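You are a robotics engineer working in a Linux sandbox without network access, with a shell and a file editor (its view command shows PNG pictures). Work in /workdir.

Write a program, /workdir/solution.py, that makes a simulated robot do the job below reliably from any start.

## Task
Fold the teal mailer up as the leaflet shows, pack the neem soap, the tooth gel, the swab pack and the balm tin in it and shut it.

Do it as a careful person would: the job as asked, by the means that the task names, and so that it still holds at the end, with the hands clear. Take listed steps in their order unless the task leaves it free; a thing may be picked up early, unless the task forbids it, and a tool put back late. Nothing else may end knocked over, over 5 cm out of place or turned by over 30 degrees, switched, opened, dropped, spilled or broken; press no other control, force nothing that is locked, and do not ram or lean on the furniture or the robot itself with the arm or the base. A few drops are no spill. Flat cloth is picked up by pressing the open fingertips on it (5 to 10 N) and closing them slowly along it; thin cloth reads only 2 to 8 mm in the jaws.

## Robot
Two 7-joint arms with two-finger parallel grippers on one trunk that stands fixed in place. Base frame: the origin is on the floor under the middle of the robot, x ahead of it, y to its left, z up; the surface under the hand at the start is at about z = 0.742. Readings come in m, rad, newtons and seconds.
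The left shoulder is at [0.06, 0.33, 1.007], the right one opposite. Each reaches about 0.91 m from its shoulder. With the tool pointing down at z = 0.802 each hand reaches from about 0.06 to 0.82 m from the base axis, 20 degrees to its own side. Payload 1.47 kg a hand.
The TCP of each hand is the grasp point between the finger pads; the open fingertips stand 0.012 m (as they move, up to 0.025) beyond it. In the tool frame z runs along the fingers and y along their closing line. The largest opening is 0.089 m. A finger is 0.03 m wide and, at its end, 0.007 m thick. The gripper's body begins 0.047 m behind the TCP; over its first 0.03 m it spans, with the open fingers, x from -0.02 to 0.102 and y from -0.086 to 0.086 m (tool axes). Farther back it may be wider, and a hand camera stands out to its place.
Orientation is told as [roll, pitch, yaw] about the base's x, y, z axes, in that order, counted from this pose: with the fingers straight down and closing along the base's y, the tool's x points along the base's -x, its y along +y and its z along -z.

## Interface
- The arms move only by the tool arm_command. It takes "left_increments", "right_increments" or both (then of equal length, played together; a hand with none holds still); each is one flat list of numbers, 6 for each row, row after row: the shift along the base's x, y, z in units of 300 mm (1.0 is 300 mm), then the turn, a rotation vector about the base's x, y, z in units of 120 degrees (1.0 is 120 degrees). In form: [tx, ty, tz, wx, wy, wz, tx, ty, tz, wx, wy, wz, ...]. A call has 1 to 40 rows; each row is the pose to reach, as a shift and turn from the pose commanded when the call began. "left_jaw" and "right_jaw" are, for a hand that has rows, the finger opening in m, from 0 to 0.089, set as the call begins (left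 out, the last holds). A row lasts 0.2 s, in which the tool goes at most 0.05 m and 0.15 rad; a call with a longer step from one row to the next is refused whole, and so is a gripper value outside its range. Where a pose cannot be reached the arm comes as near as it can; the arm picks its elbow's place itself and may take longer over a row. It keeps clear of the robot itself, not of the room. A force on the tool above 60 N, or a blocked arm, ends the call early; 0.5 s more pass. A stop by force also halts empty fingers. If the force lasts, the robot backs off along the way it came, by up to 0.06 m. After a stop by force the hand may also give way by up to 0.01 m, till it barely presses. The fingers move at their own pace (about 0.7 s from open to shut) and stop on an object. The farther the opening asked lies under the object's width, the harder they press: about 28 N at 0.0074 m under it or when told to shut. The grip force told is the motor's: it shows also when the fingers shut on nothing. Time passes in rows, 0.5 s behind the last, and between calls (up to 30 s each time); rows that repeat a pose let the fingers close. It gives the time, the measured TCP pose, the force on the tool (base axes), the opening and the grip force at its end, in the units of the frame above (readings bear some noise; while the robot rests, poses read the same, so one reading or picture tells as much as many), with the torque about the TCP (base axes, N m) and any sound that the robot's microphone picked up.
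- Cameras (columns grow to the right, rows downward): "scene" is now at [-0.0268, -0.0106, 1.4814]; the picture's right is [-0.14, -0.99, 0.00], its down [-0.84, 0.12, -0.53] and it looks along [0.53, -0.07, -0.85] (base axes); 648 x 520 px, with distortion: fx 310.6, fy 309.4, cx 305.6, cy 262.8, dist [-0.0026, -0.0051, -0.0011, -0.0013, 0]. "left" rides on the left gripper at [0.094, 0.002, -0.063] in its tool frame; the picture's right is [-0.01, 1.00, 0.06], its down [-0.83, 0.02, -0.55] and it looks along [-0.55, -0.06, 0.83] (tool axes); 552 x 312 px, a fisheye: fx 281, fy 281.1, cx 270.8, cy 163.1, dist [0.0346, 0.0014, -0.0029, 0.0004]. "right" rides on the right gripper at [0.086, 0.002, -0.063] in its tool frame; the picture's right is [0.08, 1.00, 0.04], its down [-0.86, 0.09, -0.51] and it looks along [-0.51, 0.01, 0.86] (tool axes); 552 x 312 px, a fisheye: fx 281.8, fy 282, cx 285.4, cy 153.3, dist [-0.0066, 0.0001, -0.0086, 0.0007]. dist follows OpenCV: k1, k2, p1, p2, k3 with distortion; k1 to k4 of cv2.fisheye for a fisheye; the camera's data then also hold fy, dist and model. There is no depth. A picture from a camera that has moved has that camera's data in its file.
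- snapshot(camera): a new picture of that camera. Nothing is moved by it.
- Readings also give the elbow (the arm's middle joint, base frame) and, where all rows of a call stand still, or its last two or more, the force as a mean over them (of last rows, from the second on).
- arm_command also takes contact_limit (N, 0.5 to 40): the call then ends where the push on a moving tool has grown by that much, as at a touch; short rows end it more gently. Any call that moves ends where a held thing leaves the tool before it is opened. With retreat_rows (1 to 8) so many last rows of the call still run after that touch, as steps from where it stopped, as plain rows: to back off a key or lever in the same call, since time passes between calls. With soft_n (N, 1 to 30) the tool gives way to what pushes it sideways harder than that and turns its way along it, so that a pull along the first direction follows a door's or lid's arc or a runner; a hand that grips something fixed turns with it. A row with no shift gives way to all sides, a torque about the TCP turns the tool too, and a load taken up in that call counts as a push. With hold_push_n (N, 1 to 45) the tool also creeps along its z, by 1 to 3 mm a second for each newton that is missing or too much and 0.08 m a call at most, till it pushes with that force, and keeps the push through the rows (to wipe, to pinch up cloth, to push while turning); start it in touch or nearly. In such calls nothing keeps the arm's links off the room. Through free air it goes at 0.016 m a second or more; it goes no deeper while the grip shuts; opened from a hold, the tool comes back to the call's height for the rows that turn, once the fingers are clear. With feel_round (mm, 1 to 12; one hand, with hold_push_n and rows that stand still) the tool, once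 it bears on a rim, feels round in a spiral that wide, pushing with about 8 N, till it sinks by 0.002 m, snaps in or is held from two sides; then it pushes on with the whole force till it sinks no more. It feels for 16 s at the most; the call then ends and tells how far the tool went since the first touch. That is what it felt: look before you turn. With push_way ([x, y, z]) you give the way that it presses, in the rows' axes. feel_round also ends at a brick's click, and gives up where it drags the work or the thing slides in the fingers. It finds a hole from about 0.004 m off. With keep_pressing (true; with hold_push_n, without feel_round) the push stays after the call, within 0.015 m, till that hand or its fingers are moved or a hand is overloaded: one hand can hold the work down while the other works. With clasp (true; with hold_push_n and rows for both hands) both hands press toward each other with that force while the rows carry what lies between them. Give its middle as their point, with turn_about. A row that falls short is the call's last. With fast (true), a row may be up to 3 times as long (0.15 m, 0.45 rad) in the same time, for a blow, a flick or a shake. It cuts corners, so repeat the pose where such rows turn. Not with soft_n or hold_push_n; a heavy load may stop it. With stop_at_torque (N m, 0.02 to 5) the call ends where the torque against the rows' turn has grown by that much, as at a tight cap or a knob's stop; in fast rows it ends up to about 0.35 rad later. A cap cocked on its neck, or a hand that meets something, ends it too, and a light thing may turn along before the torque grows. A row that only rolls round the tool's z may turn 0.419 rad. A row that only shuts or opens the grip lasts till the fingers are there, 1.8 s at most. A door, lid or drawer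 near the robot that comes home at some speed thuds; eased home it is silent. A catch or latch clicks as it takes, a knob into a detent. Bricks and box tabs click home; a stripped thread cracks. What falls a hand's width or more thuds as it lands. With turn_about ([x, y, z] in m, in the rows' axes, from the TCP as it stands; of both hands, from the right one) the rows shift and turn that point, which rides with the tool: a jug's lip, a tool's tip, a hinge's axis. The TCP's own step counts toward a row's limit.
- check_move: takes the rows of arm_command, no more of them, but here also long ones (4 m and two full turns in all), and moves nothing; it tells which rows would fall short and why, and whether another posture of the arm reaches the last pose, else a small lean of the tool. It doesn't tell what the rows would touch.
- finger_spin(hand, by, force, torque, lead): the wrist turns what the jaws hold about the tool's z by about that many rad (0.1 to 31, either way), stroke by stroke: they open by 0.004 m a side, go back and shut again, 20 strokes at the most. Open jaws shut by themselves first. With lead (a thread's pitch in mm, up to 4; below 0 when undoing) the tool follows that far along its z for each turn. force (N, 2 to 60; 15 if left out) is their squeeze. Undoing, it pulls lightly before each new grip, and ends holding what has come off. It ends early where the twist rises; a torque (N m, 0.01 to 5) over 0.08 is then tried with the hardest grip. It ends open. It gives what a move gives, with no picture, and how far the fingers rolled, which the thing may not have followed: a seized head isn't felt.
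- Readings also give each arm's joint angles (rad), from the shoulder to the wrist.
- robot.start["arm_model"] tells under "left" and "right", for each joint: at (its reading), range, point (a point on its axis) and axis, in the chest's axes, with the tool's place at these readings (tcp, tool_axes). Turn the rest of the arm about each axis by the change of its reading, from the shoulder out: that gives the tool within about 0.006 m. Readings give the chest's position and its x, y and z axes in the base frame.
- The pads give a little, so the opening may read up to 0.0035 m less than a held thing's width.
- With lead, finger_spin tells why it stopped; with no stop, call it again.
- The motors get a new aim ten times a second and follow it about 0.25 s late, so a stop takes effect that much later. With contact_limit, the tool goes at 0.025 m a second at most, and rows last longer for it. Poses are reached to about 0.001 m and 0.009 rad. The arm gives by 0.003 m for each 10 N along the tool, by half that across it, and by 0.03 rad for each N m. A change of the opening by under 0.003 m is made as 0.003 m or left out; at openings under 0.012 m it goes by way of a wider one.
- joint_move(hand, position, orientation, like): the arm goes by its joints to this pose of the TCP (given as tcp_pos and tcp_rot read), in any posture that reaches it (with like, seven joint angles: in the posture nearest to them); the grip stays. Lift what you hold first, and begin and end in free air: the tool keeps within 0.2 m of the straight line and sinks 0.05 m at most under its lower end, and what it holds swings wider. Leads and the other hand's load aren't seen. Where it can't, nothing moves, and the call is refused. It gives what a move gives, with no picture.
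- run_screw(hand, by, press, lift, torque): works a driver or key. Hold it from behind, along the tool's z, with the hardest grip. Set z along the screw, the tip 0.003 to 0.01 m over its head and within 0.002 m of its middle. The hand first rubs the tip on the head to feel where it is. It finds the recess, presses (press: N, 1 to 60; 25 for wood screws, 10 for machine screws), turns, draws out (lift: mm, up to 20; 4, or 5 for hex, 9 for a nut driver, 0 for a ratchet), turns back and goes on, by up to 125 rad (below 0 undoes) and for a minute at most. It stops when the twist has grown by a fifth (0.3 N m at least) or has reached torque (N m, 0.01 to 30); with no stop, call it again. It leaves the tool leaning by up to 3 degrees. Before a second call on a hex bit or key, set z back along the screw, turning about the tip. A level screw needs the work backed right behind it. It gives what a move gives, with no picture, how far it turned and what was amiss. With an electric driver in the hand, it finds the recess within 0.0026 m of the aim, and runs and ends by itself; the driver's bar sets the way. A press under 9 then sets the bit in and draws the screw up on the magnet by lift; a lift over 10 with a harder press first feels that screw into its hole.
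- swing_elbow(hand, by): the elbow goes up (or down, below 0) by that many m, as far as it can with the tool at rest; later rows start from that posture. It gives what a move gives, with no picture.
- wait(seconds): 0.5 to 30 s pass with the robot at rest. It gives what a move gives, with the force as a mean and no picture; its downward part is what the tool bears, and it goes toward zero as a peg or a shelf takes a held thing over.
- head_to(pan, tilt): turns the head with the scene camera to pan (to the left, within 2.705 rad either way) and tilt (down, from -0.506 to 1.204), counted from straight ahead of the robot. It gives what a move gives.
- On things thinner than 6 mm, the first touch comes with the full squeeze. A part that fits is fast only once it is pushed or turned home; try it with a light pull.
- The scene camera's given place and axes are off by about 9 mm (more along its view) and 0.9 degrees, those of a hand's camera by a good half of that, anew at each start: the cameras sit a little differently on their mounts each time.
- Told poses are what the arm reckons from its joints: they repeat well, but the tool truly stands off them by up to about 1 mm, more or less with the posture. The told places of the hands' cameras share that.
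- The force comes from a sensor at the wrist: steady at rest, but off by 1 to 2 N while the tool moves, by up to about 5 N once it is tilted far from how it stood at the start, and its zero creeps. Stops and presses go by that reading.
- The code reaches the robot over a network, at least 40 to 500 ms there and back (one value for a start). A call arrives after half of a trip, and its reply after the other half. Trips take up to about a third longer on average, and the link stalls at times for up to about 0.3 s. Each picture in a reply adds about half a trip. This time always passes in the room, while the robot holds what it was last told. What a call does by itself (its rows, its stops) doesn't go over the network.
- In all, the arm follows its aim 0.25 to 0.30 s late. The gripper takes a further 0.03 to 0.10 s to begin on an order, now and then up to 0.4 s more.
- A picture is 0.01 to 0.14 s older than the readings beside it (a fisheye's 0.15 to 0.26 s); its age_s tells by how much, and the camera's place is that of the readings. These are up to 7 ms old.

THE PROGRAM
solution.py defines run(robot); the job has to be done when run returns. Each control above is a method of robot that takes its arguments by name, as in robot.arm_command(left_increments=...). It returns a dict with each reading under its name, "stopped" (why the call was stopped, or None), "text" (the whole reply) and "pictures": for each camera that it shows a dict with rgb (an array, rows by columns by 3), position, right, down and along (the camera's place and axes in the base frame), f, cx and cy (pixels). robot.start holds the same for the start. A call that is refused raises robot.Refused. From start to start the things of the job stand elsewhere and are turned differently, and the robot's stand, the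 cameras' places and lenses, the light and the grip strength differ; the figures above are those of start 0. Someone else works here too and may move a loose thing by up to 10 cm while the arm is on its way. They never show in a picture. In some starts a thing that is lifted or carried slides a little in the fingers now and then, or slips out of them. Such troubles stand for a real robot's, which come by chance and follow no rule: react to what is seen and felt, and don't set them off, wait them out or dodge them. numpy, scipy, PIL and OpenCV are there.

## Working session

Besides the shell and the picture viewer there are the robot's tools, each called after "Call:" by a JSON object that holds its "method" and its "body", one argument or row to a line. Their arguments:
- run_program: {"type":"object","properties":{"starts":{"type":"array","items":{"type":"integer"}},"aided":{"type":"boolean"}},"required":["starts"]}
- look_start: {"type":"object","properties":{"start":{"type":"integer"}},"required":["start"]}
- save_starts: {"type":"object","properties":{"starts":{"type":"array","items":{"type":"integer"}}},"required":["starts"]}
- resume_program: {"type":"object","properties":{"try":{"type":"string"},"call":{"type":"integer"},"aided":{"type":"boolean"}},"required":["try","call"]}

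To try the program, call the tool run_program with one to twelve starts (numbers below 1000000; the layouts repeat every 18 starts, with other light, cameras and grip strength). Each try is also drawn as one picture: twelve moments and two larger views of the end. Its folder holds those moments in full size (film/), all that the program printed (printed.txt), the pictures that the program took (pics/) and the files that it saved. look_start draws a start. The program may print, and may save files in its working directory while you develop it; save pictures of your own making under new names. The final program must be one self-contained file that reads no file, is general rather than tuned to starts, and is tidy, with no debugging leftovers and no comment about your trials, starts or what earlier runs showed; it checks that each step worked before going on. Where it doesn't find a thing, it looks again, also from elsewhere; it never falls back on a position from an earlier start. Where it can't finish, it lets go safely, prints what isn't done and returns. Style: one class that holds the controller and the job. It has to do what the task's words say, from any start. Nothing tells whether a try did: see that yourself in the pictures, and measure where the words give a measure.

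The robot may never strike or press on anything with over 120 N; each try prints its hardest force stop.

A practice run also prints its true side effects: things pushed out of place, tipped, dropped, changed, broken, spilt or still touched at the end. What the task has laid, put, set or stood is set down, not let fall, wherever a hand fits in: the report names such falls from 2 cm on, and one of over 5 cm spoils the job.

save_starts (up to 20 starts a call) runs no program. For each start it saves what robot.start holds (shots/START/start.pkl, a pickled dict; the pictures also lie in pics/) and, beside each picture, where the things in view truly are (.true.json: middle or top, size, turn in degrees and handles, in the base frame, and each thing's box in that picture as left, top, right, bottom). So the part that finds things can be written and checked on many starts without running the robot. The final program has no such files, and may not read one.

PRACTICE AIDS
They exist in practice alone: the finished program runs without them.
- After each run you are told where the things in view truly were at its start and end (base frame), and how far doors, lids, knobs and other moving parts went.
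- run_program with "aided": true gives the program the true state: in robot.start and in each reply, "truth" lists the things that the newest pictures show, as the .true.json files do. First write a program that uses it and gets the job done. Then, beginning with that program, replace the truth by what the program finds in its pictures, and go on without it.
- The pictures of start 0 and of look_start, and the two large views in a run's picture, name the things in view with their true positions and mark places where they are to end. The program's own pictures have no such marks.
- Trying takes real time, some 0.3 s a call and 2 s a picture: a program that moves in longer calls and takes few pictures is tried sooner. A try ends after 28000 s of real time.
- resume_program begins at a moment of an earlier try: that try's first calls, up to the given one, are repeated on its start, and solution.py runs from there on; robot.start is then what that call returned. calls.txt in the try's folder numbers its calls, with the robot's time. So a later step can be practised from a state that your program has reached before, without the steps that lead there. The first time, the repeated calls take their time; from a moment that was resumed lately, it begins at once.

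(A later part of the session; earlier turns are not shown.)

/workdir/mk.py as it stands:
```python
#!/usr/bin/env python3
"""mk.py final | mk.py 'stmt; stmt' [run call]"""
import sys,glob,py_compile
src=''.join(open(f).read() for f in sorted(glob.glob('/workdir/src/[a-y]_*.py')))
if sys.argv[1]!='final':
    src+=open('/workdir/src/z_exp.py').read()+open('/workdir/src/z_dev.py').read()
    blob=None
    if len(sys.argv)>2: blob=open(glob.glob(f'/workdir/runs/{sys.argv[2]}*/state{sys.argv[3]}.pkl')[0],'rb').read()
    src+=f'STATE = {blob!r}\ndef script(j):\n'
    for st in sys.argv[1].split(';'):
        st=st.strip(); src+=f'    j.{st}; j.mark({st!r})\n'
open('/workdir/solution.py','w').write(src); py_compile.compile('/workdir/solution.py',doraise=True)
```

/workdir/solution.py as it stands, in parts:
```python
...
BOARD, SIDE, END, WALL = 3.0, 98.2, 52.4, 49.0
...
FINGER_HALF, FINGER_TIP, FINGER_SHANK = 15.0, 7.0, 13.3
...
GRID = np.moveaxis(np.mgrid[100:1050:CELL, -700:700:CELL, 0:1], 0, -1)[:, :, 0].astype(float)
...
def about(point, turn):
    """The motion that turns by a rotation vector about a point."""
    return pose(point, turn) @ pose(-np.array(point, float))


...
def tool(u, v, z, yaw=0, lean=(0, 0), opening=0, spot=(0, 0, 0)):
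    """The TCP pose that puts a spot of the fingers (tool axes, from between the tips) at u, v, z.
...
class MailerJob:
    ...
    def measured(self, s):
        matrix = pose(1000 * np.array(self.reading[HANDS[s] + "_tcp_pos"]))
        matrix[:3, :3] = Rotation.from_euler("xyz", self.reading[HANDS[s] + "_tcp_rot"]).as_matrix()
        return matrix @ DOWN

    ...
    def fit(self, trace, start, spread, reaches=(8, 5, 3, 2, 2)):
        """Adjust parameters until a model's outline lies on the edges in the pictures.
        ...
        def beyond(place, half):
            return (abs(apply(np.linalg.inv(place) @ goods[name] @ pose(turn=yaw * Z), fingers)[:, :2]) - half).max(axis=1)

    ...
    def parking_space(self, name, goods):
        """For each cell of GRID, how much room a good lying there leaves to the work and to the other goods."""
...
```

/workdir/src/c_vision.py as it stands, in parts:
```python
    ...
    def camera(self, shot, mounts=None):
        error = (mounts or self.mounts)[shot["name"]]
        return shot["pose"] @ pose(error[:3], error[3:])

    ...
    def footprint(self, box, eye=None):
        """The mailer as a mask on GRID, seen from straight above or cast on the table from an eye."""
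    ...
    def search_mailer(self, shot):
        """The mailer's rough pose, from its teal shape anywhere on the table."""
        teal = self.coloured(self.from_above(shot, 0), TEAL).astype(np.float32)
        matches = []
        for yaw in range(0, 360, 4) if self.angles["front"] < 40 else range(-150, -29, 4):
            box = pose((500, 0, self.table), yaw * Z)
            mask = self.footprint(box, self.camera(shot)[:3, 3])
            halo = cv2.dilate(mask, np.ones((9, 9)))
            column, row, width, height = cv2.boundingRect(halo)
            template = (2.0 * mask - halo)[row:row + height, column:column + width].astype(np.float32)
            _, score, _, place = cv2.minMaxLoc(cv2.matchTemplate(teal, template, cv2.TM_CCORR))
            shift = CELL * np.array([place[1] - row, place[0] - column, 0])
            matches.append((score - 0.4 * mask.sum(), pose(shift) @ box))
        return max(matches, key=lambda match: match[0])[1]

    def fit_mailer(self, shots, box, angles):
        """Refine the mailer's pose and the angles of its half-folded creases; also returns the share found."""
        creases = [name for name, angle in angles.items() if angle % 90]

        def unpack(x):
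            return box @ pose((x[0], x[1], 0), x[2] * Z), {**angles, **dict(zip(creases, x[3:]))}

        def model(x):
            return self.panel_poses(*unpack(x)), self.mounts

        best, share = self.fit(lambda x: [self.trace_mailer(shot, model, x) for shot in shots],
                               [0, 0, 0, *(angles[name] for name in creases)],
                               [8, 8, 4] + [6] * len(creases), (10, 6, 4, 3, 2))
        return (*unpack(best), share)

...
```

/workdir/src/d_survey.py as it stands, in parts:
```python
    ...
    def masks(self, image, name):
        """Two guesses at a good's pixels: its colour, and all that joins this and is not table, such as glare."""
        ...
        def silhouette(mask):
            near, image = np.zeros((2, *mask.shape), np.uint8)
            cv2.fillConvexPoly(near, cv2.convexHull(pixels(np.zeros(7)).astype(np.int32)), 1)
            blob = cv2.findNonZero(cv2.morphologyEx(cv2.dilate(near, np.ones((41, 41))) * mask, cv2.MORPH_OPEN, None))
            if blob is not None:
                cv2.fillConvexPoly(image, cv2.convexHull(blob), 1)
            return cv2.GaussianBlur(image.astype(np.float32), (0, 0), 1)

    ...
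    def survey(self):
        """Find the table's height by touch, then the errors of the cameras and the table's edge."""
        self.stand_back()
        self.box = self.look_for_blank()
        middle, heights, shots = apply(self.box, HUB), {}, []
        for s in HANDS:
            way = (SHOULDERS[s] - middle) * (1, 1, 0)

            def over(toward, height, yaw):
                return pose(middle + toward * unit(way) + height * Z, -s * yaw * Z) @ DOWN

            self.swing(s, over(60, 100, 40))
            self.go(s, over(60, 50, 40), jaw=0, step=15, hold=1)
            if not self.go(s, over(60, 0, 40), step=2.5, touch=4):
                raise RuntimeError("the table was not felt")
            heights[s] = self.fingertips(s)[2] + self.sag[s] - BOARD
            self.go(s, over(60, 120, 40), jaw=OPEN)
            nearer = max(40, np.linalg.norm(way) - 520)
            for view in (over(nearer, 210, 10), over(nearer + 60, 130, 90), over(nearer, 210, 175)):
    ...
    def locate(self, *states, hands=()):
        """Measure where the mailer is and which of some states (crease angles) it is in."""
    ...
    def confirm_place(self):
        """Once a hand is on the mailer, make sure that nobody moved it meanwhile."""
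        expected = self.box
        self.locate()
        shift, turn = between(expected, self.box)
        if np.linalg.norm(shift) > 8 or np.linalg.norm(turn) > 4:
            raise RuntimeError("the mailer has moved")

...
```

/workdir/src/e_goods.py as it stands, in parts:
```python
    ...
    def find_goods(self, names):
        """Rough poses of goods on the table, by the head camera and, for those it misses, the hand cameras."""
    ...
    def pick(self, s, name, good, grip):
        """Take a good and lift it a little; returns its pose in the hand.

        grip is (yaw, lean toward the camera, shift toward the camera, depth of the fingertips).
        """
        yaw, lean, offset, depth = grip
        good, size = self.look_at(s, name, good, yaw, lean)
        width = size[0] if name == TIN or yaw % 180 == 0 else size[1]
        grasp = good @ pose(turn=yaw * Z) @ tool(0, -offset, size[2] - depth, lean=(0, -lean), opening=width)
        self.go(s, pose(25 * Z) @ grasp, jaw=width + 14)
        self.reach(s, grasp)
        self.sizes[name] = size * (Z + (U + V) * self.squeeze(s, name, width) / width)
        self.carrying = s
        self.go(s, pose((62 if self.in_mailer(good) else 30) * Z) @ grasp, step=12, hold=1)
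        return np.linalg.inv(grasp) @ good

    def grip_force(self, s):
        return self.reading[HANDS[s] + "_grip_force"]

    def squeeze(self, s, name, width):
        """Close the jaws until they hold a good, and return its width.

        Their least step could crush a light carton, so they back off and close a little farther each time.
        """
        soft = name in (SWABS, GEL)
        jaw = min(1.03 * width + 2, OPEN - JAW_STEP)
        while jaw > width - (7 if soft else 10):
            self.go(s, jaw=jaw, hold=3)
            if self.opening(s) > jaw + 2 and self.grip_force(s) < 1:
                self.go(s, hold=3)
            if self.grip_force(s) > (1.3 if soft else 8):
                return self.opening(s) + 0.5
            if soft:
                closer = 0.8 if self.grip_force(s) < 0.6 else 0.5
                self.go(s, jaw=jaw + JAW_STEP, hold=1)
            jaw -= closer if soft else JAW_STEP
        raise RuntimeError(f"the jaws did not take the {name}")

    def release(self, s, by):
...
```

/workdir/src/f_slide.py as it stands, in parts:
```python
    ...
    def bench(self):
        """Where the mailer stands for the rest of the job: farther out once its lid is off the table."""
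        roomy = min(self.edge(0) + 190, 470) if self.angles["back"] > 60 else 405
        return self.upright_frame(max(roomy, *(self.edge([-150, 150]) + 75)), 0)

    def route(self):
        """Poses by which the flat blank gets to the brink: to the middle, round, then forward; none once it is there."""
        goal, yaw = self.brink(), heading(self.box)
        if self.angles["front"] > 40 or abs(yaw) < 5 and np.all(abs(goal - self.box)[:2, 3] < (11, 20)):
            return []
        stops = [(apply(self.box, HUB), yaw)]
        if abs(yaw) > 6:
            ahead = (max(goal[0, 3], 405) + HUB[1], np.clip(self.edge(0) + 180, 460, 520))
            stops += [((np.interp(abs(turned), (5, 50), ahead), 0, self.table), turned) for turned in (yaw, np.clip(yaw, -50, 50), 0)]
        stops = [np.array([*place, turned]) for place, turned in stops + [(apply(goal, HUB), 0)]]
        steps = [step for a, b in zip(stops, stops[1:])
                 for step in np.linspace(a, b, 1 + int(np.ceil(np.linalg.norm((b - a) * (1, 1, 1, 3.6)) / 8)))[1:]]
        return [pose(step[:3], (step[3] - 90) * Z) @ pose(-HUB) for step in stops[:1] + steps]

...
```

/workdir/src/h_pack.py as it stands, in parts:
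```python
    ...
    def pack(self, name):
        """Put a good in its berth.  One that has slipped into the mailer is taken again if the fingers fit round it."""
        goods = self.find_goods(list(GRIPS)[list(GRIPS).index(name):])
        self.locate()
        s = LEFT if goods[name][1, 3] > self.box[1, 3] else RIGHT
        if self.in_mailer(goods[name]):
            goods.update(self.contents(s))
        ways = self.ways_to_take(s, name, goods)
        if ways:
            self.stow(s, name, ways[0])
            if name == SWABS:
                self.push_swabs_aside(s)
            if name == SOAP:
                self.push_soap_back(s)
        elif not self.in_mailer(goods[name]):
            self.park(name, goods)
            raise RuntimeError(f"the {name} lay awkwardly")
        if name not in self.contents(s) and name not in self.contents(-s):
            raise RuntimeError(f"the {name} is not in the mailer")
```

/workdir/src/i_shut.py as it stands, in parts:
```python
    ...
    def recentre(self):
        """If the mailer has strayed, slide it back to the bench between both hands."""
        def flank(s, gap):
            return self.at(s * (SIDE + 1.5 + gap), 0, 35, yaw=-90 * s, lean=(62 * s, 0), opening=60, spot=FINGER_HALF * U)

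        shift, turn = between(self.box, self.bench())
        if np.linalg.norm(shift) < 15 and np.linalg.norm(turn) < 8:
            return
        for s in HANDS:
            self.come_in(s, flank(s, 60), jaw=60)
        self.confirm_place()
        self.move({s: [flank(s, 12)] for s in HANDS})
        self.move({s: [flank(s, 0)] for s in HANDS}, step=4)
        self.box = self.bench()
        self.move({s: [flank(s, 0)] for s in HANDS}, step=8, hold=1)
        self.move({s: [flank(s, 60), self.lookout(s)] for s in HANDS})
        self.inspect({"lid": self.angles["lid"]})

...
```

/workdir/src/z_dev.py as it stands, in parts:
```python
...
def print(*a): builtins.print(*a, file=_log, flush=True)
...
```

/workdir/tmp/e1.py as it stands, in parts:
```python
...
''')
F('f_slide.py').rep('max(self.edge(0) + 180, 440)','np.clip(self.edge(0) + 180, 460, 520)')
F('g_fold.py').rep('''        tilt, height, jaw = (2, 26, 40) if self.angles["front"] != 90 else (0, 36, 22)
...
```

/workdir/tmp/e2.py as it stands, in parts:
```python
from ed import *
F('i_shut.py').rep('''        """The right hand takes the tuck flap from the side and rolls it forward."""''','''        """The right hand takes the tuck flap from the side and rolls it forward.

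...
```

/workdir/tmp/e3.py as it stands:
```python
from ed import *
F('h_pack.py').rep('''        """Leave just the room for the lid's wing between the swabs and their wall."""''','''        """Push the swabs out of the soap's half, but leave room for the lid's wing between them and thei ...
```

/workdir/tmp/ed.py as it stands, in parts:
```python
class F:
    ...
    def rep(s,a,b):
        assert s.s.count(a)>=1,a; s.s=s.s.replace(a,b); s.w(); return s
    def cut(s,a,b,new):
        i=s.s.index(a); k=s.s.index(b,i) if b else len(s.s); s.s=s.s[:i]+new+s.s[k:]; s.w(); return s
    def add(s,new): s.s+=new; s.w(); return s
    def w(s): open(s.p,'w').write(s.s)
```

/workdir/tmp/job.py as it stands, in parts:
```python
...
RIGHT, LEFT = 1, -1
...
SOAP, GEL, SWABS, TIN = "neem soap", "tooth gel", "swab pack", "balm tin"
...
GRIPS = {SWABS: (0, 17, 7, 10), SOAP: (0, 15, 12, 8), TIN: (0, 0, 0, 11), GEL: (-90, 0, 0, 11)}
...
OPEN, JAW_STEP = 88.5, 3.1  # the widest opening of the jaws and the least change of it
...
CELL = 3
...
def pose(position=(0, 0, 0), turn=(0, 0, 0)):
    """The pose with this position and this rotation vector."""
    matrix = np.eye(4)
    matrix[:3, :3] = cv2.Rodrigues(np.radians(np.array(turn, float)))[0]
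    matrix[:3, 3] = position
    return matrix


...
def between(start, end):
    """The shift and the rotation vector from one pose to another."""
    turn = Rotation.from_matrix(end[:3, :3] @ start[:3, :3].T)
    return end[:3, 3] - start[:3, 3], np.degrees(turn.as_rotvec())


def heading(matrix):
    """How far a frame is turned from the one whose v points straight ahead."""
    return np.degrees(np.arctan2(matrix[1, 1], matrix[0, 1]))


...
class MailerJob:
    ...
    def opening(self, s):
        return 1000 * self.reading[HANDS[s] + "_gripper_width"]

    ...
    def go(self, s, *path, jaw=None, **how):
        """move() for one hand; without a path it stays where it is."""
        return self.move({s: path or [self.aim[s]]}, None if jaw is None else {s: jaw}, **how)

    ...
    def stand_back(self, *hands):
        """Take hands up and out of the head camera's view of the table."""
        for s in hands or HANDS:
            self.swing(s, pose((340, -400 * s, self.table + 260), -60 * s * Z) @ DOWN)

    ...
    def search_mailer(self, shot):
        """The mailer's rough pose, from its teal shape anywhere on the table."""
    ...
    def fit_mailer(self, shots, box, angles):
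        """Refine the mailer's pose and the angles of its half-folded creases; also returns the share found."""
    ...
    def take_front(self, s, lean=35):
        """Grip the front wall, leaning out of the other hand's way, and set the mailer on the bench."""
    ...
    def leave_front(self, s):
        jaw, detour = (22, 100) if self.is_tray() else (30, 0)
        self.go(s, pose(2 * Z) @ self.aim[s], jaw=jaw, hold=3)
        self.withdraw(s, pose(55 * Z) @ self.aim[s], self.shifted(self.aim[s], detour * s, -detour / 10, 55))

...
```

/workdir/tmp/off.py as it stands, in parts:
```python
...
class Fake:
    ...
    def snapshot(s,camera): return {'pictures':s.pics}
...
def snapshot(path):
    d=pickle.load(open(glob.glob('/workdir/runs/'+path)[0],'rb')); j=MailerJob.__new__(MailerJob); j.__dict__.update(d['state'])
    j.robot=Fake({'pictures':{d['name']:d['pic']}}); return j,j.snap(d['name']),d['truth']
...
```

```bash
cd /workdir && for f in runs/06[679]_*/log.txt runs/07[04]_*/log.txt; do grep -A1 -E "^[0-9]+ pick:" $f | grep -E "stow:.* M\[" | sed "s,^,${f:5:12} ," | grep -vE "M\[-?[0-3],-?[0-3],[0-3]\]y-?[01]t" | cut -c1-130; done; cd tmp; python3 - <<'E'
from off import *
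j,shot,tr=snapshot('074_start219/s374_scene.pkl')
a=j.search_mailer(shot); print(a[:3,3],heading(a))
r=j.fit_mailer([shot],a,j.angles); print(r[0][:3,3],heading(r[0]),r[2])
t=pose((369,-109,j.table),-54*Z); r=j.fit_mailer([shot],t,j.angles); print(r[0][:3,3],heading(r[0]),r[2])
print({k:round(v) for k,v in j.angles.items()})
print([(t['name'][12:],round(t['now'])) for t in tr if 'now' in t])
E
```

```text
074_start219 364 stow:1192 arm_c L[-224.8,-25.0,37.6]F[0,0,0]w82g2 M[17,-58,1]y37t0 
[ 338.   -135.    732.89] 40.00000000000001
[ 341.69 -132.58  732.89] 37.75888127331167 0.2148997134670487
[ 367.2  -112.48  732.89] 35.89952430736246 0.8071895424836601
{'floor': 0, 'front': 90, 'back': 90, 'lid': 0, 'flap': 0, ('front ear', 1): 90, ('back ear', 1): 90, ('wing', 1): 0, ('outer', 1): 90, ('top', 1): 90, ('inner', 1): 90, ('front ear', -1): 90, ('back ear', -1): 90, ('wing', -1): 0, ('outer', -1): 90, ('top', -1): 90, ('inner', -1): 90}
[('right wall top', 91), ('right lid wing', 1), ('right outer wall', 89), ('right inner wall', 89), ('tuck flap', 2), ('front wall', 90), ('lid', 0), ('back wall', 90), ('left wall top', 94), ('left lid wing', 0)]
```

```bash
cd /workdir && cat tmp/ed.py; git status 2>/dev/null | head -3; grep -c "astray" src/*.py | grep -v ":0"; grep -n "closer" src/e_goods.py; python3 - <<'E'
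import glob,re,numpy as np
D=[]
for f in sorted(glob.glob('runs/069_*/log.txt')+glob.glob('runs/070_*/log.txt')):
    t=open(f).read()
    if '## fold_side 1' not in t or '## pack tooth' not in t: continue
    t=t[t.index('## fold_side 1'):t.index('## pack tooth')]
    P=np.array([[float(x) for x in m] for m in re.findall(r'locate \d+ \[\s*(\S+)\s+(\S+?)\s*\] (\S+)',t)])
    D.append((np.hypot(P[:,0]-P[0,0],P[:,1]).max().round(),abs(P[:,2]).max()))
print(np.array(D).T)
E
```

```text
class F:
    def __init__(s,p): s.p='/workdir/src/'+p; s.s=open(s.p).read()
    def rep(s,a,b):
        assert s.s.count(a)>=1,a; s.s=s.s.replace(a,b); s.w(); return s
    def cut(s,a,b,new):
        i=s.s.index(a); k=s.s.index(b,i) if b else len(s.s); s.s=s.s[:i]+new+s.s[k:]; s.w(); return s
    def add(s,new): s.s+=new; s.w(); return s
    def w(s): open(s.p,'w').write(s.s)
100:                closer = 0.8 if self.grip_force(s) < 0.6 else 0.5
102:            jaw -= closer if soft else JAW_STEP
[[ 5.   7.  10.   7.   4.   6.   4.   5.   4.   8.   8.   8.   4.   6.
   7.   4.   5.   7.   4.   4.   8.   6. ]
 [ 1.3  0.6  0.6  0.8  0.9  0.7  0.4  0.9  0.5  1.2  0.6  0.9  0.8  0.7
   1.6  1.1  0.5  0.3  0.3  0.3  1.1  0.3]]
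```

```bash
cd /workdir/tmp && python3 - <<'E'
from ed import F
F('e_goods.py').cut('''        soft = name in (SWABS, GEL)
''','''        raise RuntimeError(f"the jaws did not take''','''        soft = name in (SWABS, GEL)
        jaw, step = min(1.03 * width + 2, OPEN - JAW_STEP), 0.5 if soft else JAW_STEP
        while jaw > width - (6 if soft else 10):
            self.go(s, jaw=jaw, hold=3)
            if self.opening(s) > jaw + 2 and self.grip_force(s) < 1:
                self.go(s, hold=3)
            if self.grip_force(s) > (1.25 if soft else 8):
                return self.opening(s) + 0.5
            if soft:
                if self.grip_force(s) > 0.35:
                    step = 0.2
                self.go(s, jaw=jaw + JAW_STEP + 1, hold=1)
            jaw -= step
''').rep('''        self.sizes[name] = size * (Z + (U + V) * self.squeeze(s, name, width) / width)
''','''        self.sizes[name] = size * (Z + (U + V) * np.clip(self.squeeze(s, name, width) / width, 0.94, 1.06))
''')
F('f_slide.py').rep('''    def route(self):
''','''    def has_strayed(self):
        shift, turn = between(self.box, self.bench())
        return np.linalg.norm(shift) > 15 or np.linalg.norm(turn) > 8

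    def route(self):
''')
F('i_shut.py').rep('''        shift, turn = between(self.box, self.bench())
        if np.linalg.norm(shift) < 15 and np.linalg.norm(turn) < 8:
            return
''','''        if not self.has_strayed():
            return
''')
F('h_pack.py').rep('''            self.locate()
            held = self.check_hold''','''            self.confirm_place()
            held = self.check_hold''').rep('''        goods = self.find_goods(list(GRIPS)[list(GRIPS).index(name):])
        self.locate()
''','''        self.stand_back()
        self.locate()
        if self.has_strayed():
            s = RIGHT if heading(self.box) > 0 else LEFT
            self.take_front(s)
            self.leave_front(s)
            self.locate()
        goods = self.find_goods(list(GRIPS)[list(GRIPS).index(name):])
''')
F('c_vision.py').cut('''        matches = []
        for yaw in range(0, 360, 4)''','''    def fit_mailer''','''
        def match(near, yaw):
            box = pose((*near, self.table), yaw * Z)
            mask = self.footprint(box, self.camera(shot)[:3, 3])
            halo = cv2.dilate(mask, np.ones((9, 9)))
            column, row, width, height = cv2.boundingRect(halo)
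            template = (2.0 * mask - halo)[row:row + height, column:column + width].astype(np.float32)
            _, score, _, place = cv2.minMaxLoc(cv2.matchTemplate(teal, template, cv2.TM_CCORR))
            return score - 0.4 * mask.sum(), pose(CELL * np.array([place[1] - row, place[0] - column, 0])) @ box

        # The shape of what stands up changes with the place, so the search is repeated from where it led.
        yaws, rounds = (range(0, 360, 4), 1) if self.angles["front"] < 40 else (range(-150, -29, 4), 2)
        found = pose(500 * U)
        for _ in range(rounds):
            near = np.clip(found[:2, 3], (330, -350), (700, 350))
            found = max((match(near, yaw) for yaw in yaws), key=lambda each: each[0])[1]
        return found

''')
E
grep -n '"""Once a hand' ../src/d_survey.py; python3 - <<'E'
from off import *
import random
j,shot,tr=snapshot('074_start219/s374_scene.pkl')
t=time.time(); a=j.search_mailer(shot); print(a[:3,3],heading(a),time.time()-t)
r=j.fit_mailer([shot],a,j.angles); print(r[0][:3,3],heading(r[0]),r[2])
fs=[f for f in glob.glob('/workdir/runs/074_*/s*_scene.pkl') if 'start12/' not in f]; random.seed(0); random.shuffle(fs); E=[]
for f in fs[:150]:
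    j,shot,tr=snapshot(f[14:]); m=[t for t in tr if t['name']=='teal mailer']
    if not m or j.box is None or j.angles['front']<40: continue
    a=j.search_mailer(shot); e=np.hypot(*(a[:2,3]-1000*np.array(m[0]['centre'][:2]))); y=abs(heading(a)-m[0]['yaw']-90); E.append((e,y))
    if e>15 or y>6: print(f[14:],round(e),round(y))
print(len(E),np.percentile(E,[50,90,100],axis=0))
E
```

```text
171:        """Once a hand is on the mailer, make sure that nobody moved it meanwhile."""
[ 368.   -108.    732.89] 36.0 0.15372657775878906
[ 367.17 -112.42  732.89] 35.90207038431896 0.803921568627451
074_start230/s635_scene.pkl 52 12
074_start47/s656_scene.pkl 44 12
105 [[ 2.    0.  ]
 [ 4.12  1.  ]
 [52.24 12.  ]]
```

```bash
cd /workdir/tmp && python3 - <<'E'
from ed import F
F('d_survey.py').rep('Once a hand is on the mailer, make sure that nobody moved it meanwhile.','Make sure that nobody has moved the mailer since it was last measured.')
E
cd .. && ./mk.py final && awk 'length>125{print FILENAME":"FNR": "length": "$0}' src/[a-y]_*.py; awk 'prev==""&&$0==""{print "double blank", NR} {prev=$0}' solution.py | tail -4; wc solution.py; python3 -m pyflakes solution.py 2>&1 | head; sed -n 1,47p src/g_fold.py; sed -n 91,250p src/g_fold.py
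```

```text
src/d_survey.py:93: 132:         best, share = max((self.fit(partial(trace, silhouette(mask)), np.zeros(8), np.add((*spread, 1), 0.01), (16, 12, 8, 5, 3, 3))
src/e_goods.py:37: 143:         fingers = [(side * (out + u), v * FINGER_HALF, 0) for side in (1, -1) for u in np.linspace(4, 7 + FINGER_SHANK, 4) for v in (-1, 0, 1)]
src/e_goods.py:39: 131:         return min(15, walls, *(beyond(place, self.sizes[other][:2] / 2).min() for other, place in goods.items() if other != name))
src/e_goods.py:135: 126:         free = bare & (self.parking_space(name, goods) > 12) & (abs(inward - 200) < 135) & (abs(GRID[..., 1] + 400 * s) < 115)
src/e_goods.py:158: 128:             cells = {name: tuple(np.round((place[:2, 3] - GRID[0, 0, :2]) / CELL).astype(int)) for name, place in goods.items()}
src/f_slide.py:28: 134:             stops += [((np.interp(abs(turned), (5, 50), ahead), 0, self.table), turned) for turned in (yaw, np.clip(yaw, -50, 50), 0)]
src/f_slide.py:50: 131:         pairs += [{s: (side * u, v), -s: (-side * 153, -71)} for u, v in ((153, 71), (92, 221)) for side in (1, -1) for s in HANDS]
src/g_fold.py:51: 130:             return self.box @ about((0, -END, BOARD / 2), tilt * U) @ tool(30 * s, -END - out, z, yaw=-90 * s, lean=(lean * s, 0))
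src/g_fold.py:196: 127:             return self.at(s * u, -8, z, lean=(s * np.interp(outer, (55, 90), (45, 0)), -6), opening=36, spot=(0, -18 * s, -7))
src/h_pack.py:70: 129:         self.spread(s, lambda z, opening: self.at(gap / 2 - INSIDE_U, 23, z, lean=(0, -22), opening=opening), gap - 55, gap - 30)
double blank 112
double blank 121
double blank 918
double blank 1499
 1501  9868 80295 solution.py
python3.13: No module named pyflakes

    # ------------------------------------------------------------------ folding the tray

    def is_tray(self):
        """Whether a side wall is locked, and with it the front and back walls."""
        return self.angles["front"] == 90

    def pressing(self, u, v, z, **how):
        """at() for a hand that holds the card down: it draws back as it presses, so as not to shove."""
        return self.at(u, v + 0.4 * min(z - BOARD, 0), z, **how)

    @staticmethod
    def wall_states(wall):
        """What a wall may look like; bending it far over also bends its ears back."""
        upright, ears = (85, -10) if wall == "front" else (92, -28)
        return [{wall: angle, **{(wall + " ear", s): ears * (angle == upright) for s in HANDS}}
                for angle in (0, 15, 32, 50, 70, upright)]

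    def fold_front(self):
        """The left hand holds the floor down; a right finger lifts the overhanging wall and bends it over."""
        def hold(z):
            return self.pressing(0, 25, z, yaw=180, lean=(-30, 12), spot=(FINGER_HALF, -FINGER_TIP, 0))

        def under(angle):
            c, n = cos_sin(angle)
            if angle > 80:
                return self.at(25, -END - 40 * c - 1.5 * n, 1.5 + 40 * n - 1.5 * c, yaw=180, lean=(8, 0),
                               spot=(FINGER_HALF, FINGER_TIP, 0))
            return self.at(25, -END - 46.5 * c, 1.5 + 48.5 * n, yaw=180, lean=(8, -np.interp(angle, (40, 75), (20, 0))),
                           spot=(FINGER_HALF, 0, -np.interp(angle, (20, 75), (28, 10))))

        self.slide_to_brink()
        self.swing(LEFT, hold(100))
        self.go(LEFT, hold(20), jaw=0, step=25)
        self.go(LEFT, hold(-14), step=5, hold=2)
        self.confirm_place()
        self.swing(RIGHT, self.at(50, -125, 90, yaw=180, lean=(8, 0)))
        self.go(RIGHT, self.shifted(under(0), v=-19, z=40), jaw=0, step=25)
        self.reach(RIGHT, self.shifted(under(0), v=-17))
        self.go(RIGHT, *map(under, range(0, 156, 5)), step=10, hold=DWELL)
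        self.go(RIGHT, *map(under, range(135, 64, -10)))
        self.move({LEFT: [hold(100)], RIGHT: [self.shifted(self.aim[RIGHT], u=20, v=-10, z=80)]})
        self.stand_back()
        self.locate(*self.wall_states("front"))
        if self.angles["front"] < 72:
            raise RuntimeError("the front wall does not stand")

        self.go(LEFT, jaw=40, hold=3)
        self.go(LEFT, pose(55 * Z) @ self.aim[LEFT])
        self.go(LEFT, hold(75), hold(25), jaw=0)
        self.go(LEFT, hold(-8), step=4, hold=2)
        self.go(RIGHT, *map(self.lever, range(20, 76, 5)), hold=2)
        self.go(RIGHT, *map(self.lever, range(65, 20, -10)), self.shifted(self.lever(25), u=120))
        self.withdraw(LEFT, hold(80))
        self.inspect(*self.wall_states("back"))
        if self.angles["back"] < 24:
            raise RuntimeError("the lid was not lifted")

    def fold_back(self):
        """Lever the back wall over by the lid, then press it down near its crease until it stays upright."""
        def hold(z):
            return self.pressing(-186, 0, z, yaw=90, lean=(-35, 0), opening=70, spot=-FINGER_HALF * U)

        def press(angle, along):
            c, n = cos_sin(angle)
            return self.at(0, END + along * c + 1.5 * n, 1.5 + along * n - 1.5 * c, yaw=-90,
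                           lean=(np.interp(along, (70, 110, 140), (10, 30, 60)), 0), spot=(-FINGER_HALF, -FINGER_TIP, 0))

        if np.linalg.norm(between(self.box, self.bench())[0]) > 20:
            self.take_front(LEFT)
            self.leave_front(LEFT)
        self.come_in(LEFT, hold(20), jaw=70)
        self.go(LEFT, hold(-7), step=4, hold=2)
        self.confirm_place()
        start = int(self.angles["back"]) - 10
        inward = [press(134, along) for along in (140, 110, 70, 40)]
        self.swing(RIGHT, self.shifted(self.lever(start), u=120, z=30))
        self.go(RIGHT, self.shifted(self.lever(start), u=100), jaw=0)
        self.go(RIGHT, *map(self.lever, range(start, 131, 4)), *inward, step=20)
        for angle in range(160, 190, 2):
            self.go(RIGHT, press(angle, 40), step=5, hold=1)
            if self.measured(RIGHT)[2, 3] - self.sag[RIGHT] < press(self.overbend, 40)[2, 3]:
                break
        self.go(RIGHT, hold=DWELL)
        self.go(RIGHT, *inward[::-1], *map(self.lever, range(120, 60, -10)))
        self.withdraw(RIGHT, self.shifted(self.lever(60), u=130))
        self.withdraw(LEFT, hold(40))
        self.inspect(*self.wall_states("back"))
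        if self.angles["back"] < 86:
            self.overbend += 3 * (self.angles["back"] > 78)
            raise RuntimeError("the back wall does not stand")

    def fold_ears(self, s):
        """One hand holds the front wall; the other pushes the two ears on its side round."""
        def push(end, angle, gap=0):
            c, n = cos_sin(angle)
            along, clear = np.interp(angle, (90, 135), (32, 40)), 5.4 * abs(n) + 15 * abs(c) + 1.5 + gap
            return self.at(s * (SIDE_MIDDLE + along * c + clear * n), end * (54 - along * n + clear * c), 13,
                           yaw=-12 * s, lean=(48 * s, 0))

        self.take_front(-s)
        self.swing(s, self.beside(s, push(1, 0)))
        for end in (-1, 1):
            behind = self.shifted(push(end, -35, 18), v=25 * (end > 0))  # a back ear starts bent far back
            self.go(s, self.shifted(behind, u=70 * s), behind, jaw=0)
            self.go(s, *(push(end, angle) for angle in range(-30, 151, 15)), push(end, 157 + 2 * end), hold=DWELL)
            self.go(s, *(push(end, angle) for angle in range(120, 59, -20)), self.shifted(push(end, 60), u=50 * s))
        self.withdraw(s)
        self.leave_front(-s)
        ears = ("front ear", s), ("back ear", s)
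        self.inspect(*({ears[0]: front, ears[1]: back} for front in (89, -15) for back in (89, -15, -38)))
        if min(self.angles[ear] for ear in ears) < 65:
            raise RuntimeError(f"the {HANDS[s]} ears do not stand in")

    def right_back(self, s):
        """Nudge the back wall, which the ears' folding has pushed out, to just short of upright."""
        def behind_wing(u, gap):
            return self.at(u * s, END + 17 + gap, 105, yaw=-12 * s, lean=(48 * s, 0))

        self.come_in(s, behind_wing(190, 25), behind_wing(100, 25), jaw=0)
        self.go(s, behind_wing(100, 0), step=6, hold=3)
        self.withdraw(s, behind_wing(100, 25), behind_wing(190, 25))

    def raise_side(self, s):
        """The other hand, which holds the mailer, tips it so that a finger gets under this side and lifts it."""
        def under(angle, gap=0):
            c, n = cos_sin(angle)
            return self.at(s * (SIDE + gap + 103.5 * c), -3, 1.5 + 103.5 * n, yaw=-90 * s,
                           lean=(s * np.interp(angle, (30, 80), (35, 5)), 0),
                           spot=(FINGER_HALF, 0, -np.interp(angle, (15, 40), (8, 15))))

        held = self.aim[-s]
        self.swing(s, self.beside(s, under(20)))
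        self.go(-s, self.box @ about(-100 * s * U, -9 * s * V) @ np.linalg.inv(self.box) @ pose(2 * Z) @ held)
        self.go(s, under(16, 20), under(16, -3), jaw=0, step=20, hold=2)
        self.go(-s, pose(-2 * Z) @ held, step=4, hold=2)
        self.go(s, *map(under, range(20, 106, 5)), hold=2)
        self.go(s, *map(under, range(90, 39, -10)), under(40, 30))

    def astride(self, s, u, z, opening=36):
        """Jaws across a side wall, with the inner finger's pad at u."""
        return self.at(s * (u + opening / 2), -8, z, lean=(0, -6), opening=opening)

    def roll_side(self, s):
        """Roll the inner wall over the ears with one finger, then pinch it against the outer wall."""
        def arc(bend, outer=90):
            along = np.interp(bend, (0, 90), (42, 31.5))
            u, z = (SIDE, 1.5) + WALL * cos_sin(outer + 2) + along * cos_sin(outer + bend) + 1.5 * cos_sin(outer + bend - 90)
            return self.astride(s, u + FINGER_TIP, z)

        def prop(outer, gap=0):
            u, z = (SIDE + gap, 1.5) + WALL * cos_sin(outer) + 2 * cos_sin(outer - 90)
            return self.at(s * u, -8, z, lean=(s * np.interp(outer, (55, 90), (45, 0)), -6), opening=36, spot=(0, -18 * s, -7))

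        bent = int(max(self.angles["top", s] + self.angles["inner", s] - 20, 0))
        if bent < 60:
            self.come_in(s, self.astride(s, 205, 62), jaw=36)
            self.go(s, *(arc(bent, outer) for outer in (42, 66, 90)), step=15, hold=2)
            self.go(s, *map(arc, [*range(bent + 10, 90, 10), 90]), hold=2)
            self.go(s, self.astride(s, 72, 46), step=5)
        else:  # it has sprung back with its inner wall level, so the outer finger has to raise it
            self.come_in(s, prop(45, 35), jaw=36)
            self.go(s, *map(prop, range(45, 91, 5)), step=8, hold=2)
        self.go(s, self.astride(s, 73, 20), step=5, hold=2)
        # Backing off straightens a finger that friction has curled; the pinch needs it at the wall's foot.
        self.go(s, self.astride(s, 68, 24), step=5, hold=1)
        self.go(s, self.astride(s, 64, 10, 44), jaw=44, step=5, hold=1)
        for width, z in ((34, 9), (26, 9), (18, 7), (14, 6)):
            self.go(s, self.astride(s, 101 - width, z, width), jaw=width, hold=2)
        self.go(s, self.astride(s, INSIDE_U + 1, 7, 10), jaw=0, hold=4)
        self.go(s, self.astride(s, INSIDE_U, 2, 10), hold=8)
        if self.opening(s) > 13:
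            raise RuntimeError(f"the {HANDS[s]} wall did not roll over")

    def fold_side(self, s):
        """Raise and roll a side wall, and press it down until its tabs click into the floor."""
        creases = [(name, s) for name in ("outer", "top", "inner")]
        states = [dict(zip(creases, state)) for state in ((90, 90, 90), (50, 58, 45), (46, 10, 0), (0, 0, 0))]
        if self.angles["outer", s]:
            self.inspect(*states)
        was_up, clicks = self.angles["outer", s] == 90, self.clicks
        self.take_front(-s)
        if self.angles["outer", s] < 35:
            self.raise_side(s)
            self.angles.update(states[2])
        if self.angles["outer", s] < 90:
            if self.angles["outer", -s] < 90:
                self.right_back(s)
            self.roll_side(s)
            self.go(s, self.astride(s, INSIDE_U, 6.5, 10), jaw=24, hold=4)
            self.go(s, self.astride(s, INSIDE_U, 64, 10))
        else:
            self.come_in(s, self.astride(s, INSIDE_U, 80, 10))
        self.go(s, self.astride(s, INSIDE_U, 60, 10), jaw=0, hold=2)
        self.go(s, self.astride(s, INSIDE_U, 39, 10), step=3, hold=4)
        self.withdraw(s, self.astride(s, INSIDE_U, 80, 10))
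        self.leave_front(-s)
        self.inspect(*states)
        if self.angles["outer", s] < 90 or not (self.clicks > clicks or was_up):
            raise RuntimeError(f"the {HANDS[s]} wall did not lock")
        self.angles.update(dict.fromkeys(["front", "back", ("front ear", s), ("back ear", s)], 90))
```

```bash
cd /workdir/tmp && python3 - <<'E'
from ed import F
F('d_survey.py').rep('''        best, share = max((self.fit(partial(trace, silhouette(mask)), np.zeros(8), np.add((*spread, 1), 0.01), (16, 12, 8, 5, 3, 3))
                           for mask in self.masks(shot["rgb"], name)), key=lambda fit: fit[1])
''','''        fits = [self.fit(partial(trace, silhouette(mask)), np.zeros(8), np.add((*spread, 1), 0.01), (16, 12, 8, 5, 3, 3))
                for mask in self.masks(shot["rgb"], name)]
        best, share = max(fits, key=lambda fit: fit[1])
''')
F('e_goods.py').rep(''', v * FINGER_HALF, 0) for side in (1, -1) for u''',''', v * FINGER_HALF, 0)
                   for side in (1, -1) for u''').rep('''        return min(15, walls, *(beyond(place, self.sizes[other][:2] / 2).min() for other, place in goods.items() if other != name))
''','''        gaps = [beyond(place, self.sizes[other][:2] / 2).min() for other, place in goods.items() if other != name]
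        return min(15, walls, *gaps)
''').rep('''        free = bare & (self.parking_space(name, goods) > 12) & (abs(inward - 200) < 135) & (abs(GRID[..., 1] + 400 * s) < 115)
''','''        at_hand = (abs(inward - 200) < 135) & (abs(GRID[..., 1] + 400 * s) < 115)
        free = bare & at_hand & (self.parking_space(name, goods) > 12)
''').rep('''.astype(int)) for name, place in goods.items()}''','''.astype(int))
                     for name, place in goods.items()}''')
f=F('f_slide.py').rep(''', turned) for turned in (yaw''',''', turned)
                      for turned in (yaw''').rep(''', -71)} for u, v in''',''', -71)}
                  for u, v in''')
f.s=f.s.rstrip('\n')+'\n'; f.w()
F('g_fold.py').rep('''            return self.box @ about((0, -END, BOARD / 2), tilt * U) @ tool(30 * s, -END - out, z, yaw=-90 * s, lean=(lean * s, 0))
''','''            upright = tool(30 * s, -END - out, z, yaw=-90 * s, lean=(lean * s, 0))
            return self.box @ about((0, -END, BOARD / 2), tilt * U) @ upright
''').rep(''', -6), opening=36, spot=(0, -18 * s, -7))''',''', -6),
                           opening=36, spot=(0, -18 * s, -7))''')
F('h_pack.py').rep('''opening=opening), gap - 55, gap - 30)''','''opening=opening),
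                    gap - 55, gap - 30)''')
E
cd .. && ./mk.py final && awk 'length>125' solution.py | wc -l; grep -nE "truth|pickle|open\(|start [0-9]|run [0-9]" solution.py; cp solution.py tmp/final_076.py
```

```text
0
```

Call:
{"method": "run_program", "body": {
  "starts": [300,301,302,303,304,305,306,307,308,309,310,311]
}}

```text
start 300: the program ran to its end; ended at 1291 s after 653 calls; force stops 0; side effects: none; picture: runs/076_start300/film.png
truly, at the start (base frame, m): teal mailer middle [0.55, 0.161, 0.733], turned 116.0 degrees; neem soap middle [0.695, -0.256, 0.742], turned 142.0 degrees; teal mailer inside top [0.546, 0.159, 0.734], turned 116.0 degrees; tooth gel middle [0.731, 0.343, 0.741], turned 76.0 degrees; swab pack middle [0.578, -0.114, 0.74], turned 166.0 degrees; balm tin middle [0.543, 0.393, 0.741], turned -124.0 degrees; teal mailer left lid wing middle [0.457, 0.0, 0.733], turned to 0.0 degrees (shut 90.0, open 0.0); teal mailer left back ear middle [0.533, 0.022, 0.733], turned to 0.0 degrees (shut 90.0, open 0.0); teal mailer left inner wall middle [0.628, 0.001, 0.733], turned to 0.0 degrees (shut 90.0, open 0.0); teal mailer left wall top middle [0.616, 0.025, 0.733], turned to 0.0 degrees (shut 90.0, open 0.0); teal mailer left outer wall middle [0.603, 0.05, 0.733], turned to -0.0 degrees (shut 90.0, open 0.0); teal mailer lid middle [0.413, 0.095, 0.733], turned to -0.0 degrees (shut 90.0, open 0.0); teal mailer tuck flap middle [0.348, 0.063, 0.733], turned to -0.0 degrees (shut 90.0, open 0.0); teal mailer right inner wall middle [0.472, 0.321, 0.733], turned to 0.0 degrees (shut 90.0, open 0.0); teal mailer back wall middle [0.48, 0.127, 0.733], turned to -0.0 degrees (shut 90.0, open 0.0);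 teal mailer right wall top middle [0.484, 0.297, 0.733], turned to 0.0 degrees (shut 90.0, open 0.0)
truly, at the end (base frame, m): teal mailer inside top [0.476, -0.001, 0.734], turned -89.0 degrees; teal mailer left wall top middle [0.47, 0.094, 0.782], turned to 92.4 degrees (shut 90.0, open 0.0); teal mailer right wall top middle [0.475, -0.096, 0.782], turned to 92.0 degrees (shut 90.0, open 0.0); teal mailer left outer wall middle [0.47, 0.097, 0.758], turned to 89.4 degrees (shut 90.0, open 0.0); teal mailer right outer wall middle [0.475, -0.1, 0.758], turned to 89.4 degrees (shut 90.0, open 0.0); teal mailer left inner wall middle [0.47, 0.09, 0.758], turned to 86.8 degrees (shut 90.0, open 0.0); teal mailer right inner wall middle [0.475, -0.093, 0.758], turned to 87.1 degrees (shut 90.0, open 0.0); teal mailer right lid wing middle [0.475, -0.087, 0.762], turned to 92.5 degrees (shut 90.0, open 0.0)
truly, parts that move: teal mailer left lid wing turns from 90 (shut) to 0 (open) degrees: 0 at the start, 0 to 154.8 on the way, 92.1 at the end; teal mailer left back ear turns from 90 (shut) to 0 (open) degrees: 0 at the start, -34.1 to 154.5 on the way, 89.4 at the end; teal mailer left inner wall turns from 90 (shut) to 0 (open) degrees: 0 at the start, 0 to 99.4 on the way, 86.8 at the end; teal mailer left wall top turns from 90 (shut) to 0 (open) degrees: 0 at the start, -0.2 to 98.3 on the way, 92.4 at the end; teal mailer left outer wall turns from 90 (shut) to 0 (open) degrees: -0 at the start, -0.1 to 90.6 on the way, 89.4 at the end; teal mailer lid turns from 90 (shut) to 0 (open) degrees: -0 at the start, -2.9 to 91.5 on the way, 91.5 at the end; teal mailer tuck flap turns from 90 (shut) to 0 (open) degrees: -0 at the start, -0 to 109.9 on the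 way, 87.9 at the end; teal mailer right inner wall turns from 90 (shut) to 0 (open) degrees: 0 at the start, 0 to 109.3 on the way, 87.1 at the end
The mailer is folded, packed and shut.

start 301: the program ran to its end; ended at 1141 s after 612 calls; force stops 0; side effects: none; picture: runs/076_start301/film.png
truly, at the start (base frame, m): teal mailer middle [0.48, -0.024, 0.735], turned -108.0 degrees; neem soap middle [0.618, -0.244, 0.743], turned 148.0 degrees; teal mailer inside top [0.484, -0.026, 0.736], turned -108.0 degrees; tooth gel middle [0.555, -0.364, 0.743], turned -101.0 degrees; swab pack middle [0.497, 0.342, 0.742], turned -28.0 degrees; balm tin middle [0.385, 0.348, 0.743], turned -64.0 degrees; teal mailer right lid wing middle [0.593, -0.172, 0.735], turned to 0.0 degrees (shut 90.0, open 0.0); teal mailer right back ear middle [0.515, -0.16, 0.735], turned to 0.0 degrees (shut 90.0, open 0.0); teal mailer right inner wall middle [0.424, -0.194, 0.735], turned to 0.0 degrees (shut 90.0, open 0.0); teal mailer right wall top middle [0.433, -0.168, 0.735], turned to 0.0 degrees (shut 90.0, open 0.0); teal mailer right outer wall middle [0.442, -0.141, 0.735], turned to 0.0 degrees (shut 90.0, open 0.0); teal mailer left front ear middle [0.445, 0.111, 0.735], turned to -0.0 degrees (shut 90.0, open 0.0); teal mailer lid middle [0.625, -0.072, 0.735], turned to -0.0 degrees (shut 90.0, open 0.0); teal mailer left inner wall middle [0.536, 0.145, 0.735], turned to 0.0 degrees (shut 90.0, open 0.0); teal mailer left wall top middle [0.527, 0.119, 0.735], turned to 0.0 degrees (shut 90.0, open 0.0); teal mailer left outer wall middle [0.519, 0.092, 0.735], turned to 0.0 degrees (shut 90.0, open 0.0)
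truly, at the end (base frame, m): teal mailer middle [0.471, 0.0, 0.735], turned -89.0 degrees; teal mailer inside top [0.475, 0.0, 0.736], turned -89.0 degrees; teal mailer left wall top middle [0.47, 0.095, 0.784], turned to 91.9 degrees (shut 90.0, open 0.0); teal mailer right wall top middle [0.472, -0.095, 0.784], turned to 92.3 degrees (shut 90.0, open 0.0); teal mailer left outer wall middle [0.47, 0.098, 0.76], turned to 89.4 degrees (shut 90.0, open 0.0); teal mailer right outer wall middle [0.472, -0.099, 0.76], turned to 89.4 degrees (shut 90.0, open 0.0); teal mailer left inner wall middle [0.47, 0.091, 0.76], turned to 87.2 degrees (shut 90.0, open 0.0); teal mailer right inner wall middle [0.472, -0.092, 0.76], turned to 86.8 degrees (shut 90.0, open 0.0); teal mailer right lid wing middle [0.472, -0.088, 0.764], turned to 89.1 degrees (shut 90.0, open 0.0)
truly, parts that move: teal mailer right lid wing turns from 90 (shut) to 0 (open) degrees: 0 at the start, 0 to 152.9 on the way, 89.1 at the end; teal mailer right back ear turns from 90 (shut) to 0 (open) degrees: 0 at the start, -60.2 to 157.8 on the way, 89.4 at the end; teal mailer right inner wall turns from 90 (shut) to 0 (open) degrees: 0 at the start, 0 to 108.9 on the way, 86.8 at the end; teal mailer right wall top turns from 90 (shut) to 0 (open) degrees: 0 at the start, 0 to 98.3 on the way, 92.3 at the end; teal mailer right outer wall turns from 90 (shut) to 0 (open) degrees: 0 at the start, 0 to 90.6 on the way, 89.4 at the end; teal mailer left front ear turns from 90 (shut) to 0 (open) degrees: -0 at the start, -25.6 to 154.6 on the way, 89.4 at the end; teal mailer lid turns from 90 (shut) to 0 (open) degrees: -0 at the start, -3.2 to 91.5 on the way, 91.5 at the end; teal mailer left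 inner wall turns from 90 (shut) to 0 (open) degrees: 0 at the start, 0 to 109.1 on the way, 87.2 at the end
The mailer is folded, packed and shut.

start 302: the program ran to its end; ended at 1280 s after 662 calls; force stops 0; side effects: none; picture: runs/076_start302/film.png
truly, at the start (base frame, m): teal mailer middle [0.453, -0.065, 0.732], turned -63.0 degrees; neem soap middle [0.355, -0.4, 0.741], turned -89.0 degrees; teal mailer inside top [0.457, -0.063, 0.734], turned -63.0 degrees; tooth gel middle [0.536, 0.314, 0.741], turned -144.0 degrees; swab pack middle [0.545, -0.289, 0.74], turned 166.0 degrees; balm tin middle [0.349, 0.164, 0.739], turned 13.0 degrees; teal mailer left back ear middle [0.468, 0.074, 0.732], turned to 0.0 degrees (shut 90.0, open 0.0); teal mailer left wall top middle [0.385, 0.07, 0.732], turned to 0.0 degrees (shut 90.0, open 0.0); teal mailer left outer wall middle [0.398, 0.045, 0.732], turned to -0.0 degrees (shut 90.0, open 0.0); teal mailer left inner wall middle [0.373, 0.094, 0.732], turned to 0.0 degrees (shut 90.0, open 0.0); teal mailer left lid wing middle [0.543, 0.098, 0.732], turned to 0.0 degrees (shut 90.0, open 0.0); teal mailer right inner wall middle [0.533, -0.224, 0.732], turned to 0.0 degrees (shut 90.0, open 0.0); teal mailer right wall top middle [0.521, -0.199, 0.732], turned to 0.0 degrees (shut 90.0, open 0.0); teal mailer back wall middle [0.522, -0.03, 0.732], turned to -0.0 degrees (shut 90.0, open 0.0); teal mailer left front ear middle [0.333, 0.006, 0.732], turned to -0.0 degrees (shut 90.0, open 0.0); teal mailer right front ear middle [0.439, -0.204, 0.732], turned to -0.0 degrees (shut 90.0, open 0.0)
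truly, at the end (base frame, m): teal mailer inside top [0.447, 0.0, 0.734], turned -89.0 degrees; teal mailer left wall top middle [0.442, 0.095, 0.781], turned to 92.4 degrees (shut 90.0, open 0.0); teal mailer right wall top middle [0.444, -0.095, 0.781], turned to 92.6 degrees (shut 90.0, open 0.0); teal mailer right front ear middle [0.414, -0.095, 0.756], turned to 89.4 degrees (shut 90.0, open 0.0); teal mailer left outer wall middle [0.442, 0.099, 0.757], turned to 89.4 degrees (shut 90.0, open 0.0); teal mailer right outer wall middle [0.444, -0.098, 0.757], turned to 89.4 degrees (shut 90.0, open 0.0); teal mailer left inner wall middle [0.442, 0.092, 0.757], turned to 86.8 degrees (shut 90.0, open 0.0); teal mailer right inner wall middle [0.444, -0.091, 0.757], turned to 86.6 degrees (shut 90.0, open 0.0); teal mailer right lid wing middle [0.445, -0.087, 0.761], turned to 90.8 degrees (shut 90.0, open 0.0)
truly, parts that move: teal mailer left back ear turns from 90 (shut) to 0 (open) degrees: 0 at the start, -56.6 to 157.6 on the way, 89.4 at the end; teal mailer left wall top turns from 90 (shut) to 0 (open) degrees: 0 at the start, -0.2 to 98.1 on the way, 92.4 at the end; teal mailer left outer wall turns from 90 (shut) to 0 (open) degrees: -0 at the start, -0 to 90.6 on the way, 89.4 at the end; teal mailer left inner wall turns from 90 (shut) to 0 (open) degrees: 0 at the start, 0 to 109 on the way, 86.8 at the end; teal mailer left lid wing turns from 90 (shut) to 0 (open) degrees: 0 at the start, 0 to 152.6 on the way, 90.8 at the end; teal mailer right inner wall turns from 90 (shut) to 0 (open) degrees: 0 at the start, 0 to 108.8 on the way, 86.6 at the end; teal mailer right wall top turns from 90 (shut) to 0 (open) degrees: 0 at the start, 0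 to 98.1 on the way, 92.6 at the end; teal mailer back wall turns from 90 (shut) to 0 (open) degrees: -0 at the start, -0 to 156.5 on the way, 91.1 at the end
The mailer is folded, packed and shut.

start 303: the program ran to its end; ended at 1387 s after 687 calls; force stops 0; side effects: none; picture: runs/076_start303/film.png
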